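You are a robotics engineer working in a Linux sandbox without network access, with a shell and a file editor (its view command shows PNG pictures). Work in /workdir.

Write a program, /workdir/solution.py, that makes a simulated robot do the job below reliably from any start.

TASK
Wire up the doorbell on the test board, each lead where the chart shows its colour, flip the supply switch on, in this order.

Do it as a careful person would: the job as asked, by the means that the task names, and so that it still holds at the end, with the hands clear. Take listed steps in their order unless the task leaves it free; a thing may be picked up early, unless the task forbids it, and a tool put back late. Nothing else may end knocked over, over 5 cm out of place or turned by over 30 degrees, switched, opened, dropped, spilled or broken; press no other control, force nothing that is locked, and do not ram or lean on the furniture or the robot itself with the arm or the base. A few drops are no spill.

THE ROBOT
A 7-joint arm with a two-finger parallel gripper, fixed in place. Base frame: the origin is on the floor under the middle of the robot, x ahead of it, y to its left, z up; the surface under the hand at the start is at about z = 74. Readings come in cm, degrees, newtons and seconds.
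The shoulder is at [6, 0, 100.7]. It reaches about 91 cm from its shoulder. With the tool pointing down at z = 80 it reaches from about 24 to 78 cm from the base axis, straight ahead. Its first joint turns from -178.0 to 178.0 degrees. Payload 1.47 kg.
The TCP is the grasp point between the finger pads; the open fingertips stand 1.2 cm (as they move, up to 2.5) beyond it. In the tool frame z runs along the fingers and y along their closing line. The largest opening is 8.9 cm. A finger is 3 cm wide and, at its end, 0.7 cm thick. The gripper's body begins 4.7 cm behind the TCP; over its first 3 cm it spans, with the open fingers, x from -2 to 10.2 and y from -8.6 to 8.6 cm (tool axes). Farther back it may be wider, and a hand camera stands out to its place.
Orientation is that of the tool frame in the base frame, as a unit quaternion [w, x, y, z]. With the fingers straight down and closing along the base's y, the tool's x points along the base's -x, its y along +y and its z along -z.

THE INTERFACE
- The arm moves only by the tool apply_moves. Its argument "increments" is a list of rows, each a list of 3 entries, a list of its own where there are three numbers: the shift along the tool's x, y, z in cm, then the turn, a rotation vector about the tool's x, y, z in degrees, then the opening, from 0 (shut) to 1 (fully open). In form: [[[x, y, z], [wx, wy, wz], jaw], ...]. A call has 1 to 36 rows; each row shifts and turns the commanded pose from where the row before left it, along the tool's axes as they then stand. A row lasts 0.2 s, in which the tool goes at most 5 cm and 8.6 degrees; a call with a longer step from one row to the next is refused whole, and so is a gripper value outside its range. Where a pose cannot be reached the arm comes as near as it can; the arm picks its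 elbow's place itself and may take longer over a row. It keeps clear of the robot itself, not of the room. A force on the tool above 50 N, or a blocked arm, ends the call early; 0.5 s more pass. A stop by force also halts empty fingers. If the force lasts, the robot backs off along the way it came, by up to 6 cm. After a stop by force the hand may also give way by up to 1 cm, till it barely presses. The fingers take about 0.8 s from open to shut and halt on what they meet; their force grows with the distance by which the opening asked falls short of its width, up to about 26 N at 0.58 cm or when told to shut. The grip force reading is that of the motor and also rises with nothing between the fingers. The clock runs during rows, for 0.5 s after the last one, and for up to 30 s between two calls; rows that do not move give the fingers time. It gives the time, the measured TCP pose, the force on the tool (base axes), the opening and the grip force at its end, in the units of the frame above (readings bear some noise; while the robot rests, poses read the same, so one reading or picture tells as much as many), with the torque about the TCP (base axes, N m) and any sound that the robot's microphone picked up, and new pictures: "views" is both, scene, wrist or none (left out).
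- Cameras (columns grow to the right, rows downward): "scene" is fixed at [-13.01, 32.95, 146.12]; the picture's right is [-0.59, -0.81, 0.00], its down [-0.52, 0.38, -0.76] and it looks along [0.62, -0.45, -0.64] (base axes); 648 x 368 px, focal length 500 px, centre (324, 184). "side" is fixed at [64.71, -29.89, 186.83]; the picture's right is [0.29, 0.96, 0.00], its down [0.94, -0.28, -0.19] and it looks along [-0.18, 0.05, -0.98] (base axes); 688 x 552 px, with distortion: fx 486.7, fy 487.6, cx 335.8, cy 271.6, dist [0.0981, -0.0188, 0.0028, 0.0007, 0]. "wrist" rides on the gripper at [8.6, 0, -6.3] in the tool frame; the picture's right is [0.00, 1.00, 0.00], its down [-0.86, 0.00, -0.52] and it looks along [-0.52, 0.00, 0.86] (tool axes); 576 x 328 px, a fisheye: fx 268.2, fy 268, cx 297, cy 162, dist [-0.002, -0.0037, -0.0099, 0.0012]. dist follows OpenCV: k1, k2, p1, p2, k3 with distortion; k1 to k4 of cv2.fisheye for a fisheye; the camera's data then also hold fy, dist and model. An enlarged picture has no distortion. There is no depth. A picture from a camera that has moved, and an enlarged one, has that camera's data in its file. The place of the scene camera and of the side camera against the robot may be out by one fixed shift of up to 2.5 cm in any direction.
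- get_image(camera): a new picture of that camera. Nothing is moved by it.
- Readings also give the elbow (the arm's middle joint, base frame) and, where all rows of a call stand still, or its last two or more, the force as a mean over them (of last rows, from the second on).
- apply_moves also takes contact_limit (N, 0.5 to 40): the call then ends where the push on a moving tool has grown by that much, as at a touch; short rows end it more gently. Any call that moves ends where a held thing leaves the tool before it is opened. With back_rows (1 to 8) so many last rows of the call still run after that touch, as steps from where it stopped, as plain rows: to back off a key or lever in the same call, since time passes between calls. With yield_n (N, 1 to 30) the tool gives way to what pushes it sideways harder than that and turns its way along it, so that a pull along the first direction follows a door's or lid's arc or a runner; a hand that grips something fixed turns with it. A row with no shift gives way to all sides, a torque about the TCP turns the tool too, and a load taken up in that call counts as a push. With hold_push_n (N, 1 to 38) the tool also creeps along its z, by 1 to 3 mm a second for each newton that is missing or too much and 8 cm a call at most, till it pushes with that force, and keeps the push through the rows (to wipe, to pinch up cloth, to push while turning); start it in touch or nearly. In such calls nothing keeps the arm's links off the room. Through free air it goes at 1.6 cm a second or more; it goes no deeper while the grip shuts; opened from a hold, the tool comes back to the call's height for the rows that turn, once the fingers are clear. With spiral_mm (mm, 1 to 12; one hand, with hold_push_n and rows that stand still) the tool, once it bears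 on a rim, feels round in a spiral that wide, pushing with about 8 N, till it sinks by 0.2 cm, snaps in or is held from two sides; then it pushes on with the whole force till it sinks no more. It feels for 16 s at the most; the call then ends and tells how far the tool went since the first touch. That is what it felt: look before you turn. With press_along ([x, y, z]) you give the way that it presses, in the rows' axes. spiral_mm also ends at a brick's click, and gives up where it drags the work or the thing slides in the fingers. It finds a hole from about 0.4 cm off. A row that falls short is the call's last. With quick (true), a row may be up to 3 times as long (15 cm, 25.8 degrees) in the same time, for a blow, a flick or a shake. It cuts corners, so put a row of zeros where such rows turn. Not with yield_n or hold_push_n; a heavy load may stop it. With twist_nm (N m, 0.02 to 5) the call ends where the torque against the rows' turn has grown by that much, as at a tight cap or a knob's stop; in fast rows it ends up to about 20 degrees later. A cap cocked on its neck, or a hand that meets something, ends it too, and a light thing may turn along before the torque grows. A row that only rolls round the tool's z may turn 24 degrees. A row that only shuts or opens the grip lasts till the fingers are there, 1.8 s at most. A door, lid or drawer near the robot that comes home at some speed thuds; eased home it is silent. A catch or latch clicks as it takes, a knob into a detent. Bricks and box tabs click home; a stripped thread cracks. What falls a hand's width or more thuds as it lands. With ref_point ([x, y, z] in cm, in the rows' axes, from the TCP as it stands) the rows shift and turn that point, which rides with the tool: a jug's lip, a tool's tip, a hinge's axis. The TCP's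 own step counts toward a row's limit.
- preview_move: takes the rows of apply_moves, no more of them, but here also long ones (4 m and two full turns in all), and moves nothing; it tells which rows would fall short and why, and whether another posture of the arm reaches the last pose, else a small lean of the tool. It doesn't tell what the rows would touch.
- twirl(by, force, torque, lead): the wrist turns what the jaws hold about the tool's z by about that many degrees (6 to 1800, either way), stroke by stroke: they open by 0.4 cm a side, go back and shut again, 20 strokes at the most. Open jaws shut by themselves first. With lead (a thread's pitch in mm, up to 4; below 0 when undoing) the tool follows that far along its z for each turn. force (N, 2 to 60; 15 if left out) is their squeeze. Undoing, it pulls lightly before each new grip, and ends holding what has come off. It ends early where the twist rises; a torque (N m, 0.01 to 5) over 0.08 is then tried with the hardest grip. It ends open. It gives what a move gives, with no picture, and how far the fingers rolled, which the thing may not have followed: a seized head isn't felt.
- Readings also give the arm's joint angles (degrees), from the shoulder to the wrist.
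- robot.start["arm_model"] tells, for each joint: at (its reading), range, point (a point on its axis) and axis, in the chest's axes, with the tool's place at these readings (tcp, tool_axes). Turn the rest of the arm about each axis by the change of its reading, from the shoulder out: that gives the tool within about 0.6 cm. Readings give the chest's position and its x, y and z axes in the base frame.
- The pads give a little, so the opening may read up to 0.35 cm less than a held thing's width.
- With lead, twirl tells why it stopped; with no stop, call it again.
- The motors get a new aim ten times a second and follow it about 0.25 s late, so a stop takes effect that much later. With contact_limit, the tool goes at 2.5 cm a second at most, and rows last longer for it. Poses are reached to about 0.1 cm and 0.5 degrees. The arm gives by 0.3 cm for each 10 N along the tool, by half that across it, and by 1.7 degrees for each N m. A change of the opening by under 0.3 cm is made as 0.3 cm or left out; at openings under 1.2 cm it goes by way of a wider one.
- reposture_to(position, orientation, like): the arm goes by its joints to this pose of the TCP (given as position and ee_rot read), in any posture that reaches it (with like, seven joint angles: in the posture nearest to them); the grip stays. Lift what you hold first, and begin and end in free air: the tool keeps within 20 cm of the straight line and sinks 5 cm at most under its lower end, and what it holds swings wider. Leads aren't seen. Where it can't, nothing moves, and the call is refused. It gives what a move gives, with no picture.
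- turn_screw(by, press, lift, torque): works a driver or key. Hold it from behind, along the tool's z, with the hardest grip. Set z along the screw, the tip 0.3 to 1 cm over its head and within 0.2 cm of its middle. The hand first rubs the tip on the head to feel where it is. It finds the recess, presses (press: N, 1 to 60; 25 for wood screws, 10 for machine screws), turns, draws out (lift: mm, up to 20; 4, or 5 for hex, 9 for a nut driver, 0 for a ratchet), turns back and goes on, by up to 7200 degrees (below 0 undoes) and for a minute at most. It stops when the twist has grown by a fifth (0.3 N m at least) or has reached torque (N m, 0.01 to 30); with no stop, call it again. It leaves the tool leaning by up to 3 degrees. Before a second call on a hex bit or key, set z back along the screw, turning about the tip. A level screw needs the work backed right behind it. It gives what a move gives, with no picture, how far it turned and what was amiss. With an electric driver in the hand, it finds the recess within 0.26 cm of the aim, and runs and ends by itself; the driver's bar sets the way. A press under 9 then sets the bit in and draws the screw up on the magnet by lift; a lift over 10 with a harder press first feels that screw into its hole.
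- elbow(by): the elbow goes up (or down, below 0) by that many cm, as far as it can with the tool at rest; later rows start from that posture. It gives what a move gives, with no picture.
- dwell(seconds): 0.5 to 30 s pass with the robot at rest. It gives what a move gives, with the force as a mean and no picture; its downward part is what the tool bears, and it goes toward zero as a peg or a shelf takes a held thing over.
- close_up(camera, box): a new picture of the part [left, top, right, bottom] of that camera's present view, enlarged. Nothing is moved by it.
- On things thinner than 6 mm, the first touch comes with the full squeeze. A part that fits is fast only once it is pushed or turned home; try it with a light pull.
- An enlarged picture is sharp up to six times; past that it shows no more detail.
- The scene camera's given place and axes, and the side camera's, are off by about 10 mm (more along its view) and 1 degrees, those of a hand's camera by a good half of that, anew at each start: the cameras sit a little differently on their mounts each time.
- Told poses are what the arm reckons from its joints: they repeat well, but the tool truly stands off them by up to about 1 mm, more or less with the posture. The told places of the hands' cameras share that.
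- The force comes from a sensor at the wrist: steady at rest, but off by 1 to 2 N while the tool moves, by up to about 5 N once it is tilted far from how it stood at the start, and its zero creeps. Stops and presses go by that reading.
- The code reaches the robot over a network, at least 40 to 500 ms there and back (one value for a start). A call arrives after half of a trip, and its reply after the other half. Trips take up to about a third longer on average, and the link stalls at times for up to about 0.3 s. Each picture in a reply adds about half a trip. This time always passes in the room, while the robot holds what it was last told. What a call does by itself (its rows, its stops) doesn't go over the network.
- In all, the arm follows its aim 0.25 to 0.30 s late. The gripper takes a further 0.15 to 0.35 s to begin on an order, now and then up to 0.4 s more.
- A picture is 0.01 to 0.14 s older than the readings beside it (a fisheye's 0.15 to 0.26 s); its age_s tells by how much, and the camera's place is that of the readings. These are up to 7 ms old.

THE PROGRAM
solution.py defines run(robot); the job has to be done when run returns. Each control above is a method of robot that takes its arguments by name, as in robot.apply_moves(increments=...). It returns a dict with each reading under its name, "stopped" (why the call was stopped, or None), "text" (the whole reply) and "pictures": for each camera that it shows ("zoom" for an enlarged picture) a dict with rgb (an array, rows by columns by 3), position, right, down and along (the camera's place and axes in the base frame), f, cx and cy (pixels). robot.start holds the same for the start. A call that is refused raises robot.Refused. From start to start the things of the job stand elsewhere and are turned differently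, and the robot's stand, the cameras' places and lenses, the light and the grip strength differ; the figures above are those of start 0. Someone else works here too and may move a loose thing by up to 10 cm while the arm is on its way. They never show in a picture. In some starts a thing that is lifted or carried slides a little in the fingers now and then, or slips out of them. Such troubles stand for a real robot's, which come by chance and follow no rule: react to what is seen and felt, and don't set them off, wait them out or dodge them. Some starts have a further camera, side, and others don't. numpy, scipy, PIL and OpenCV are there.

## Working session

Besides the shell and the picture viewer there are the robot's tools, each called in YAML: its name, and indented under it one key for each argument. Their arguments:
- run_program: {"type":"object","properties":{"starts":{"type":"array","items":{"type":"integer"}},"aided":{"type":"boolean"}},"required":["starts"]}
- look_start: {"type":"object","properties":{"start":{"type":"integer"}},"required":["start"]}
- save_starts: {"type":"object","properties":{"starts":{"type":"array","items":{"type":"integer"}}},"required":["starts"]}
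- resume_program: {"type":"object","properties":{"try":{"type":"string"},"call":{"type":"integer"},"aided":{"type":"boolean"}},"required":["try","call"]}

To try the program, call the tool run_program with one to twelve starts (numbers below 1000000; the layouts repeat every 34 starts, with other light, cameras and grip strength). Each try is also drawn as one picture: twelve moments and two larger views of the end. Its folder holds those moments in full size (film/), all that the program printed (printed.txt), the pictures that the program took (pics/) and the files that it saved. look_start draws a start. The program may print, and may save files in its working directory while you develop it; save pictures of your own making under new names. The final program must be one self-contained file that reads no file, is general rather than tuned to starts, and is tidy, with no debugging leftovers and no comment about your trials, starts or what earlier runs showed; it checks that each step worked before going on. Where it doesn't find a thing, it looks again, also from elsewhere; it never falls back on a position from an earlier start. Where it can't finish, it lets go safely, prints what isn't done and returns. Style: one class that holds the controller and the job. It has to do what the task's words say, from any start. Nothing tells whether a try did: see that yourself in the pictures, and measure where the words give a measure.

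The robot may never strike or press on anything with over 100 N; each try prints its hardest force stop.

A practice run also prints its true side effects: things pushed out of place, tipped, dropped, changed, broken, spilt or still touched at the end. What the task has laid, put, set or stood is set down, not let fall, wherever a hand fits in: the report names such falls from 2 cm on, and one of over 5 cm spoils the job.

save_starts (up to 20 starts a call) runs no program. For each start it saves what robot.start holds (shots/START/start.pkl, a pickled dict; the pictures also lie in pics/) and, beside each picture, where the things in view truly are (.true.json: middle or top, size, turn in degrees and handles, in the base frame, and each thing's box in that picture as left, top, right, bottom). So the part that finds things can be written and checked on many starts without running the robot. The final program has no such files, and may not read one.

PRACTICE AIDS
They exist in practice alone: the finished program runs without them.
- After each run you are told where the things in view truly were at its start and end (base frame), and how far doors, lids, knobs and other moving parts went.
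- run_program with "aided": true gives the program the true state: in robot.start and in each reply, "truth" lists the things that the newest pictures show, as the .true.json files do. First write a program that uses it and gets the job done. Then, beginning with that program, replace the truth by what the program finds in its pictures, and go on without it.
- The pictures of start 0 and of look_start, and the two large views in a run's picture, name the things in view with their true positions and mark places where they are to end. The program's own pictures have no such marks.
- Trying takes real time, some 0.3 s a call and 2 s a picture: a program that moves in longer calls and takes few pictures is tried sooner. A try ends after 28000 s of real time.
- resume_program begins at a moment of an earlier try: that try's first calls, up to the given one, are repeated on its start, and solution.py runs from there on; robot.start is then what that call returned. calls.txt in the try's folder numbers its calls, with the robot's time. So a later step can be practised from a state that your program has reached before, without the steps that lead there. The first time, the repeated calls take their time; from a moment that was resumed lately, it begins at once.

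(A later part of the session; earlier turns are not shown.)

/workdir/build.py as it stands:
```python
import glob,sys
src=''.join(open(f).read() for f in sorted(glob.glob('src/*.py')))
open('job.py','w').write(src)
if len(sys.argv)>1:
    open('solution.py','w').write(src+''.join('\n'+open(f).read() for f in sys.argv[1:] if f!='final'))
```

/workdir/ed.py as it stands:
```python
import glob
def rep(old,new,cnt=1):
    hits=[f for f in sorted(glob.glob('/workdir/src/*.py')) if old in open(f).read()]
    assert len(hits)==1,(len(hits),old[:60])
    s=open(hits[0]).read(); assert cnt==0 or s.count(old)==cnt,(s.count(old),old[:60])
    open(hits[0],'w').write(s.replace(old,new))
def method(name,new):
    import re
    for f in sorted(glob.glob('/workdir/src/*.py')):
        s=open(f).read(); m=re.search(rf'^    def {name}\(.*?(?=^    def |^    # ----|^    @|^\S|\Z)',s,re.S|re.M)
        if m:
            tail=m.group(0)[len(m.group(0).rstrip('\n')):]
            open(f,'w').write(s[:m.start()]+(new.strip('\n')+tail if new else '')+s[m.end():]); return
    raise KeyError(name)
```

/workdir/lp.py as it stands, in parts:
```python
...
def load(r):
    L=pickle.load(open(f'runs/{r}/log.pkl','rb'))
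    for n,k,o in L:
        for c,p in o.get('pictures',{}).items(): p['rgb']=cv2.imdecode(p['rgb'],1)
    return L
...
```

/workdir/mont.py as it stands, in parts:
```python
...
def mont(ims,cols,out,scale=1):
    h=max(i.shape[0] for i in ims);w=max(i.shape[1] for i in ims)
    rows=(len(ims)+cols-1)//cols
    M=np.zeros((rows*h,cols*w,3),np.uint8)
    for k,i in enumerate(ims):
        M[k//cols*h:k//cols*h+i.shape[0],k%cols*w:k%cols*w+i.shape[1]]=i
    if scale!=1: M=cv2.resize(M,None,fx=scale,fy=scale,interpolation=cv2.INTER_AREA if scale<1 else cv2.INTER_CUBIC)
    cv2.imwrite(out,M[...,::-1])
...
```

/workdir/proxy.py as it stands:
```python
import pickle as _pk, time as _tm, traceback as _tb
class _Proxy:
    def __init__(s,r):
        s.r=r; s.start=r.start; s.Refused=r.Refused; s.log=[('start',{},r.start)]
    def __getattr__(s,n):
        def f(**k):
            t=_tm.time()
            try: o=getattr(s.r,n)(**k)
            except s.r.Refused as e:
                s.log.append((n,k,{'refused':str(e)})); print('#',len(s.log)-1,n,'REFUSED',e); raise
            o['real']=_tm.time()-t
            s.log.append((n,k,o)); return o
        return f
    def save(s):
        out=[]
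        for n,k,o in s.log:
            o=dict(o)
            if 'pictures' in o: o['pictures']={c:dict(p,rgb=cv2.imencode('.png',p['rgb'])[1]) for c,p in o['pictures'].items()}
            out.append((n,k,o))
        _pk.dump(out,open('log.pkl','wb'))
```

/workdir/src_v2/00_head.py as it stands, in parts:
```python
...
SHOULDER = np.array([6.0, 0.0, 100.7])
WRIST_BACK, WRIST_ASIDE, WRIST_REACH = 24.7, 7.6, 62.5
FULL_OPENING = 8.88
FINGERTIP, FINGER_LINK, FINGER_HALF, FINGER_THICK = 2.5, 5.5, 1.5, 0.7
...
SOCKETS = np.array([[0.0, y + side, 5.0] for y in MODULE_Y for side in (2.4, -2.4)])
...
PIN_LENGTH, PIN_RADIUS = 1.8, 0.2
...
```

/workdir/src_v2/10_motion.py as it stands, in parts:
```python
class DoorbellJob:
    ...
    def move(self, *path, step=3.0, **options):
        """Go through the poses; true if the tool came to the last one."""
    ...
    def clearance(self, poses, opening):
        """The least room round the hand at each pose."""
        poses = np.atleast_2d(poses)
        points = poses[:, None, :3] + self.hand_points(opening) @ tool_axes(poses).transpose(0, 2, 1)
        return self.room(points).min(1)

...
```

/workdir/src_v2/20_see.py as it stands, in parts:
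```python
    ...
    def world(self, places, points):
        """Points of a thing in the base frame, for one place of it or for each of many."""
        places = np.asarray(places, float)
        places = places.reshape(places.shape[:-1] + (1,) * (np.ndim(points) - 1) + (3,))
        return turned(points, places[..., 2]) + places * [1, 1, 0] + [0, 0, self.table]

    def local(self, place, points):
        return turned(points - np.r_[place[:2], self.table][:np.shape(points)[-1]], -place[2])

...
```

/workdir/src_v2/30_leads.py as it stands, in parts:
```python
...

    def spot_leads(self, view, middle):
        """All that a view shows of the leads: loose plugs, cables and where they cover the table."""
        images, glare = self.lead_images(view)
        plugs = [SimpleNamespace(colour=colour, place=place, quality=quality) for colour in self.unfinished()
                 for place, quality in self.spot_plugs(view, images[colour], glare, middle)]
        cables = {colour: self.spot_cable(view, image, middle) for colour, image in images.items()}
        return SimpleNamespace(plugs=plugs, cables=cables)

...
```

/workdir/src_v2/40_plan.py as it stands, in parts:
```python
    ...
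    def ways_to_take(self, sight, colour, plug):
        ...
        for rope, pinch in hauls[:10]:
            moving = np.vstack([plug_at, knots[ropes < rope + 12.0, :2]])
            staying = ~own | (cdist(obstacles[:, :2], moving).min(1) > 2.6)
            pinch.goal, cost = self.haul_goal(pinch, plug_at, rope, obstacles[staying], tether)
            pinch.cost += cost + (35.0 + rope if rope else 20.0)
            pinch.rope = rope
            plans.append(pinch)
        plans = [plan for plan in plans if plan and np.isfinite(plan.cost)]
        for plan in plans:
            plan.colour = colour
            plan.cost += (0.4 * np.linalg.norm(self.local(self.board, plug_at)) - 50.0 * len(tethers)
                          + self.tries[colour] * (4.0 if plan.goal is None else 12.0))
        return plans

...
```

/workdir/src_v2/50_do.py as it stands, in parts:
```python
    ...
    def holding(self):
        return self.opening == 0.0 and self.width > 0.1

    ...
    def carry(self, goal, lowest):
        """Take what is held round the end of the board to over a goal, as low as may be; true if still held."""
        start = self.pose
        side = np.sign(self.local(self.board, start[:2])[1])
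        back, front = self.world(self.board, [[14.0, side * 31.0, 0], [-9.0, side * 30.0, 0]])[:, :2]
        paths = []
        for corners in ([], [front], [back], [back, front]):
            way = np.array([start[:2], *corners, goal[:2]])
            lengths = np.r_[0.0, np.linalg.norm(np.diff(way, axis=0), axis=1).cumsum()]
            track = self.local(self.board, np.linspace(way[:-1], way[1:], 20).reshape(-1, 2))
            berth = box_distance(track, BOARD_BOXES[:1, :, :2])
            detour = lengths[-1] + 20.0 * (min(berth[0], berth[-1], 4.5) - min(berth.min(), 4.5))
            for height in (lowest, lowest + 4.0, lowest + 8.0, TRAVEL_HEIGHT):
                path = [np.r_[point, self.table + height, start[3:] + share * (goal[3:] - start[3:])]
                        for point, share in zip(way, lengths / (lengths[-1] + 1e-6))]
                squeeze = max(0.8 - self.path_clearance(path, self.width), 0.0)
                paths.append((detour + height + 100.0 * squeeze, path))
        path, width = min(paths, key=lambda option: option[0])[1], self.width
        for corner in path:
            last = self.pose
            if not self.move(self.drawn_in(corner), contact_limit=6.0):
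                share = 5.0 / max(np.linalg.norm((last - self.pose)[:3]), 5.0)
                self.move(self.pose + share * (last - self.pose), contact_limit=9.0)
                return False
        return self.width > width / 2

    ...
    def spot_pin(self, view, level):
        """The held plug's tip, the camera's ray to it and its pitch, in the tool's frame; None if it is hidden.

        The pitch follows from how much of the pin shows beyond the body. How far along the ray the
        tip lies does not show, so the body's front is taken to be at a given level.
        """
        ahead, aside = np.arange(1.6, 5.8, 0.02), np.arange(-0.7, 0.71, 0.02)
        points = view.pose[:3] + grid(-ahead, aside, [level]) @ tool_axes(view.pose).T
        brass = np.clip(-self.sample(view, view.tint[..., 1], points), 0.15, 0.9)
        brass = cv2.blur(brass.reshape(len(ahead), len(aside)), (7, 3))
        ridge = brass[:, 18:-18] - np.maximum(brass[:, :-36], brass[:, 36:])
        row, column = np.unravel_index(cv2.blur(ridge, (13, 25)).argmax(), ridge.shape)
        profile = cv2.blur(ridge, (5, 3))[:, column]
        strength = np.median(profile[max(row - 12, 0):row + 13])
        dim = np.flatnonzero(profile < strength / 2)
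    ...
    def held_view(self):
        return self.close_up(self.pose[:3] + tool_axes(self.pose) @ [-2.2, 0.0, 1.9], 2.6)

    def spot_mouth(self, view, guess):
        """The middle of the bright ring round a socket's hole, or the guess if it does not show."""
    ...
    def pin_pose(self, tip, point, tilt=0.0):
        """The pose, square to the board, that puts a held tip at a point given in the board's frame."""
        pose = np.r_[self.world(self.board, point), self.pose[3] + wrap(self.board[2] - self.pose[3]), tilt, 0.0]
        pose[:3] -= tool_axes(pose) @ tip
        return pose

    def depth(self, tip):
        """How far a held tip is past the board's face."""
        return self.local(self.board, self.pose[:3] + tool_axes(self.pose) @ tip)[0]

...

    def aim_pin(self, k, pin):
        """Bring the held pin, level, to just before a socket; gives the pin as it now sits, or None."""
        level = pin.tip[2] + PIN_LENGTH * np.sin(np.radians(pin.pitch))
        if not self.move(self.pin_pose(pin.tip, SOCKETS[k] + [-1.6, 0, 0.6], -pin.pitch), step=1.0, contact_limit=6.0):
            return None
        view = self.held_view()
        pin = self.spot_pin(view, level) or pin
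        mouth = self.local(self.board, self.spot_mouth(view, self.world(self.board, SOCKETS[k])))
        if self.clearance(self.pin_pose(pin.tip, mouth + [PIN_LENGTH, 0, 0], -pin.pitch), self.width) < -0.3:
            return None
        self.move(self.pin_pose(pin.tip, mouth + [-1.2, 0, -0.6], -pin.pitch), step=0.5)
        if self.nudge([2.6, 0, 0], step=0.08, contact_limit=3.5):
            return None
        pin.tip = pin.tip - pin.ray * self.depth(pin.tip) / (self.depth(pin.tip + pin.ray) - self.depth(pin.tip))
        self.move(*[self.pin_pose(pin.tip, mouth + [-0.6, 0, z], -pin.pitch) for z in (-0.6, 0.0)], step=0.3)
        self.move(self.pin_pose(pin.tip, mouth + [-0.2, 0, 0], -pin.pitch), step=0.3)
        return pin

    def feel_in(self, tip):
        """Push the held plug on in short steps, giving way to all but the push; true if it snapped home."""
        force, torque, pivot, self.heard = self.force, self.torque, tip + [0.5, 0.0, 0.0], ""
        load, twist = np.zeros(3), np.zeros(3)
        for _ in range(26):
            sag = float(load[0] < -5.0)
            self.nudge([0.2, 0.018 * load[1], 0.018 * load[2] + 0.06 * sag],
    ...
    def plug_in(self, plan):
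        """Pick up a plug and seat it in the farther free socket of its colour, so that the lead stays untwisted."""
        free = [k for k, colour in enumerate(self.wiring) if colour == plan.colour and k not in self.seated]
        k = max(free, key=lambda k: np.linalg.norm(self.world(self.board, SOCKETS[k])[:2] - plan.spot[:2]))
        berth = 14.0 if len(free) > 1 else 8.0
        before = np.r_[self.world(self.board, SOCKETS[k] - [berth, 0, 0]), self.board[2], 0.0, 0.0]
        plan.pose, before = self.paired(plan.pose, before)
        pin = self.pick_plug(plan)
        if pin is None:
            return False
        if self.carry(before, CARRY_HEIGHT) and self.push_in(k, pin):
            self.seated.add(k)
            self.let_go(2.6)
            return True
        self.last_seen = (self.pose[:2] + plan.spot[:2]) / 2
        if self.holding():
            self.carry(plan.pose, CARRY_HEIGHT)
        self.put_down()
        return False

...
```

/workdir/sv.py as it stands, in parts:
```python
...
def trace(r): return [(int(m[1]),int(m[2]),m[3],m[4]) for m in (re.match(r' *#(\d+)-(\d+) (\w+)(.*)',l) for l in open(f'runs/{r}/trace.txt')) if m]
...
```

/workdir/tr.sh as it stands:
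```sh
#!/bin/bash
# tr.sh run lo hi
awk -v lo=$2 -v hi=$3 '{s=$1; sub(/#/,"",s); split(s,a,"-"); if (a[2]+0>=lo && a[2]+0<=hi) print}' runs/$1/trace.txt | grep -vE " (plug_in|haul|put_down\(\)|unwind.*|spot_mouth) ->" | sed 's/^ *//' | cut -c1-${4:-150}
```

```bash
cd /workdir && for a in "39 48 100" "39 215 300" "65 275 320" "51 185 240" "45 230 440"; do echo == $a; ./tr.sh 014_start$a 110 | grep -E "next_plan|carry -> False|take -> False" | sed 's/next_plan() -> //; s/ w[0-9.]*$//'; done
```

```text
== 39 48 100
#61-72 <blue cost 13 rope 0 at [-2,33,17,0,0] open 3.0 goal None>
== 39 215 300
#245-247 <red cost 50 rope 19 at [-8,-15,98,0,0] open 2.6 goal [-18,0]>
#256-258 carry -> False
#262-264 <red cost 16 rope 7 at [-10,-17,133,0,0] open 2.6 goal [-18,-10]>
#265-273 take -> False
#274-276 <red cost 35 rope 10 at [-12,-14,127,0,0] open 2.6 goal [-18,-8]>
#290-292 <red cost -23 rope 0 at [-8,-15,6,0,0] open 3.0 goal None>
== 65 275 320
#279-281 <red cost -2 rope 0 at [12,-23,185,0,0] open 4.2 goal [-8,-30]>
#282-289 take -> False
#290-292 <red cost 22 rope 0 at [12,-23,5,0,8] open 4.2 goal [-8,-30]>
#303-304 carry -> False
#308-310 <red cost -29 rope 0 at [10,-30,-5,0,0] open 3.0 goal None>
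== 51 185 240
#187-192 <yellow cost 14 rope 9 at [-8,-7,344,0,0] open 2.6 goal [-18,8]>
#193-200 take -> False
#201-203 <yellow cost 47 rope 9 at [-8,-7,9,10,0] open 2.6 goal [-18,12]>
#204-213 take -> False
#214-216 <yellow cost 67 rope 9 at [-9,-7,320,-10,0] open 2.6 goal [-18,12]>
#227-229 carry -> False
#233-235 <yellow cost -6 rope 0 at [-8,-6,293,0,0] open 3.0 goal None>
== 45 230 440
#232-243 <blue cost 12 rope 0 at [15,25,341,0,0] open 3.0 goal None>
#284-286 <black cost 18 rope 0 at [15,41,27,0,0] open 3.0 goal None>
#327-331 <blue cost 49 rope 15 at [-4,21,-144,-10,0] open 2.6 goal [-18,8]>
#345-347 <black cost 41 rope 19 at [-18,6,23,0,0] open 2.6 goal [-16,-2]>
#348-358 take -> False
#359-361 <blue cost 37 rope 18 at [-21,7,-146,0,0] open 2.6 goal [-18,-10]>
#377-379 <black cost -38 rope 0 at [-11,15,79,0,0] open 3.0 goal None>
#418-423 <blue cost 15 rope 12 at [-20,3,-142,0,0] open 2.6 goal [-16,-18]>
```

View /workdir/v/a.png

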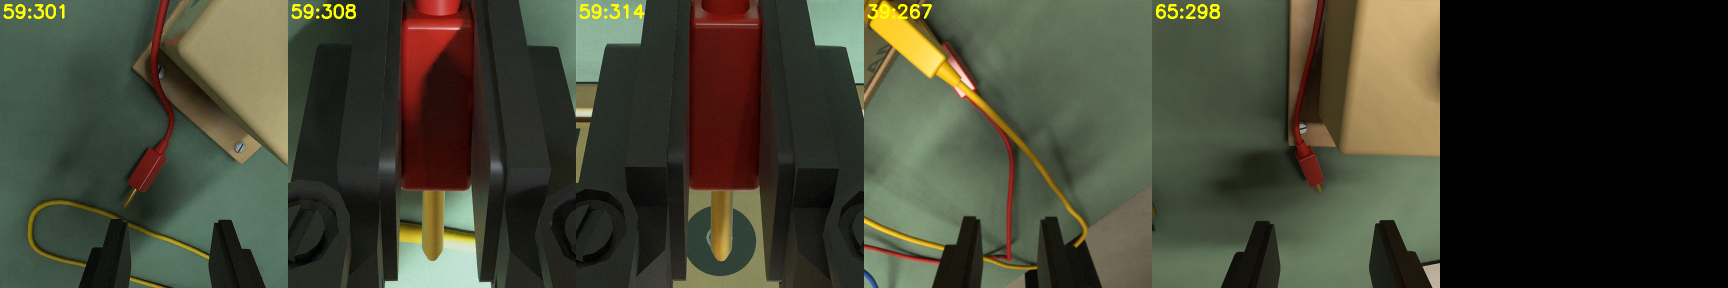

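```bash
cd /workdir && cat > second.py <<'E'
import sys; from sv import *; import glob; from mont import mont
ims=[]
for r in sorted(glob.glob('runs/'+sys.argv[1])):
    r=r[5:]; T=trace(r); cnt={}
    P=[(i,t) for i,t in enumerate(T) if t[2]=='next_plan']
    for (i,t),(i2,t2) in zip(P,P[1:]):
        col=re.search(r'<(\w+)',t[3])[1]
        if any(u[2]=='plug_in' and 'True' in u[3] for u in T[i:i2]):
            cnt[col]=cnt.get(col,0)+1
            if cnt[col]==1 and not('goal None' in t2[3] and col in t2[3]):
                pair=[]
                for c in (t[1],[u[1] for u in T[i:i2] if u[2]=='spot_leads' and u[1]>=t2[0]][0]):
                    j,v=at(r,c); im=top(j,v,xs=(-26,26),ys=(0,46) if col in('blue','black') else (-46,0),px=4.5); cv2.putText(im,f"{r[9:]}:{c} {col}",(3,16),0,0.55,(255,255,0),2); pair.append(im)
                x,y=eval(re.search(r'at (\[.*?\])',t[3])[1])[:2]; cv2.circle(pair[0],(int(((46 if col in('blue','black') else 0)-y)*4.5),int((26-x)*4.5)),12,(255,0,255),1)
                ims.append(np.vstack(pair))
print(len(ims)); mont(ims,7,'v/b.png')
E
python3 second.py '014*'
```

```text
15
```

View /workdir/v/b.png

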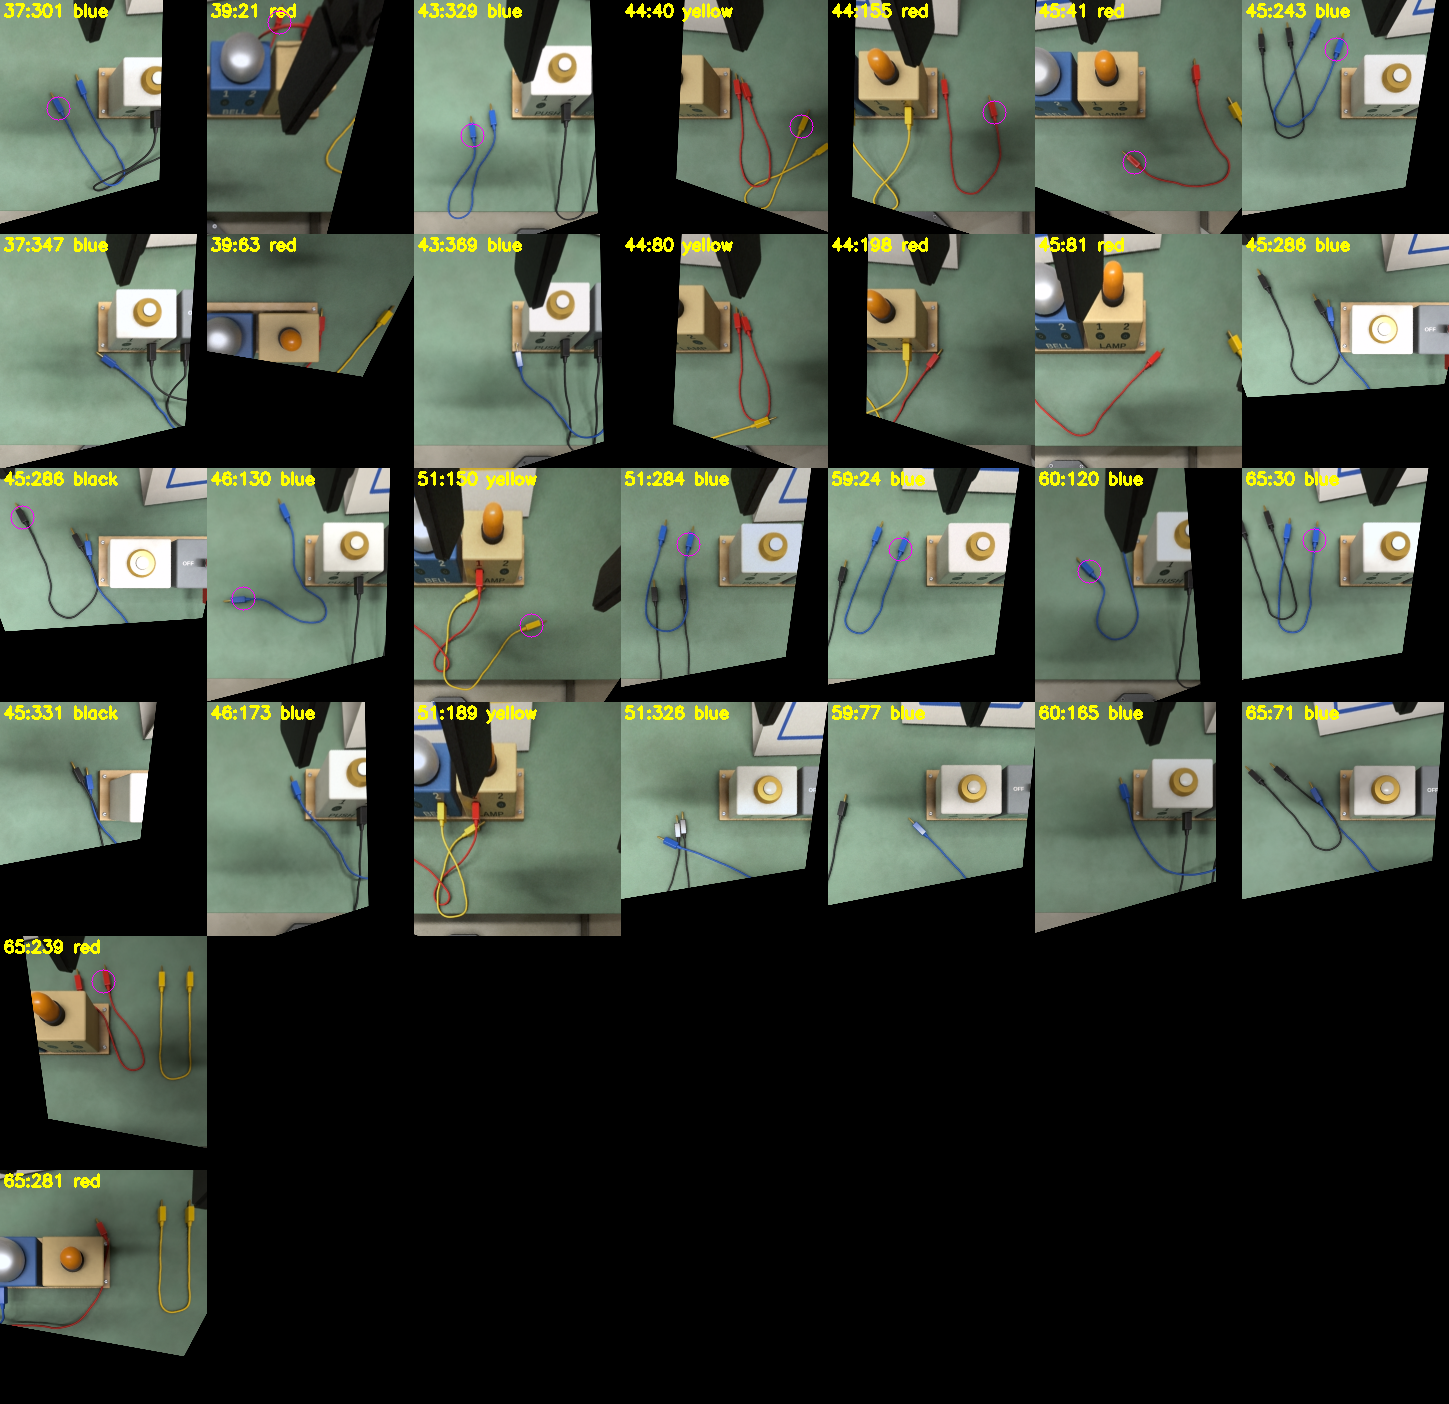

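```bash
cd /workdir && cat > ev.py <<'E'
import sys,glob,pickle,re
for r in sorted(glob.glob('runs/'+sys.argv[1])):
    L=pickle.load(open(r+'/log.pkl','rb')); out=[]
    for i,(n,k,o) in enumerate(L):
        t=o.get('text','')
        if n=='close_up': continue
        if 'left the tool' in t: out.append(f'slip@{i}(w{L[i-1][2]["gripper_width"]},z{o["position"][2]-74:.0f})')
        for h in re.findall(r'heard: (.*)',t):
            if h not in('snap','click'): out.append(f'{h}@{i}')
        if o.get('stopped') and 'as was asked' not in o['stopped'] and 'left the tool' not in t: out.append(f"{o['stopped'][14:60]}@{i}")
        if 'refused' in o: out.append(f'refused@{i}')
    if out: print(r[14:],*out)
E
python3 ev.py '014*'; python3 - <<'E'
from ed import *
method('aim_pin','''
    def aim_pin(self, k, pin):
        """Bring the held pin, level, to just before a socket; gives the pin as it now sits, or None.

        The camera gives a ray on which the tip lies. A light touch under the hole tells where on it.
        """
        def short_of(point, distance):
            return self.pin_pose(pin.tip + distance * pin.ray, point - [0.0, 0.0, 0.55], WRIST_SAG - pin.pitch)

        if not self.move(short_of(SOCKETS[k], 2.0), step=1.0, contact_limit=6.0):
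            return None
        view = self.held_view()
        pin = self.spot_pin(view, pin.tip[2] + PIN_LENGTH * np.sin(np.radians(pin.pitch))) or pin
        mouth = self.local(self.board, self.spot_mouth(view, self.world(self.board, SOCKETS[k])))
        if self.clearance(self.pin_pose(pin.tip, mouth + [1.2, 0, 0], -pin.pitch), self.width) < -0.3:
            return None
        self.move(short_of(mouth, 1.6), step=0.5)
        if self.move(short_of(mouth, (-2.4 - pin.tip[0]) / pin.ray[0]), step=0.1, contact_limit=3.5):
            return None
        pin.tip = pin.tip - pin.ray * self.depth(pin.tip) / (self.depth(pin.tip + pin.ray) - self.depth(pin.tip))
        for offset in ([-0.6, 0.0, -0.3], [-0.5, 0.0, 0.02], [-0.15, 0.0, 0.02]):
            self.move(self.pin_pose(pin.tip, mouth + offset, WRIST_SAG - pin.pitch), step=0.3)
        return pin if self.holding() else None
''')
rep('''WRIST_BACK, WRIST_ASIDE, WRIST_REACH = 24.7, 7.6, 62.5
''','''WRIST_BACK, WRIST_ASIDE, WRIST_REACH, WRIST_SAG = 24.7, 7.6, 62.5, 0.6
''')
rep("np.arange(1.6, 5.8, 0.02)","np.arange(1.6, 7.0, 0.02)")
rep("[-2.2, 0.0, 1.9], 2.6)","[-3.2, 0.0, 1.9], 2.6)")
rep('''        """Pick up a plug and seat it in the farther free socket of its colour, so that the lead stays untwisted."""
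        free = [k for k, colour in enumerate(self.wiring) if colour == plan.colour and k not in self.seated]
        k = max(free, key=lambda k: np.linalg.norm(self.world(self.board, SOCKETS[k])[:2] - plan.spot[:2]))
''','''        """Pick up a plug and seat it in a free socket of its colour.

        The farther socket comes first, which keeps the lead untwisted, unless that would drag the
        other plug from a good place to the board's corner.
        """
        side = np.sign(self.local(self.board, plan.spot[:2])[1])
        free = sorted((k for k, colour in enumerate(self.wiring) if colour == plan.colour and k not in self.seated),
                      key=lambda k: side * SOCKETS[k, 1])
        k = free[-1] if plan.inner and side * SOCKETS[free[0], 1] < 0.0 else free[0]
''')
rep('''        for plan in plans:
            plan.colour = colour
''','''        outermost = max((abs(self.local(self.board, other.place[:2])[1])
                         for other in sight.plugs if other.colour == colour), default=0.0)
        for plan in plans:
            plan.colour, plan.inner = colour, abs(self.local(self.board, plug_at)[1]) < outermost
''')
rep("[[14.0, side * 31.0, 0], [-9.0, side * 30.0, 0]]","[[12.5, side * 29.5, 0], [-9.0, side * 30.0, 0]]")
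E
python3 build.py proxy.py debug.py
```

```text
(no output)
```

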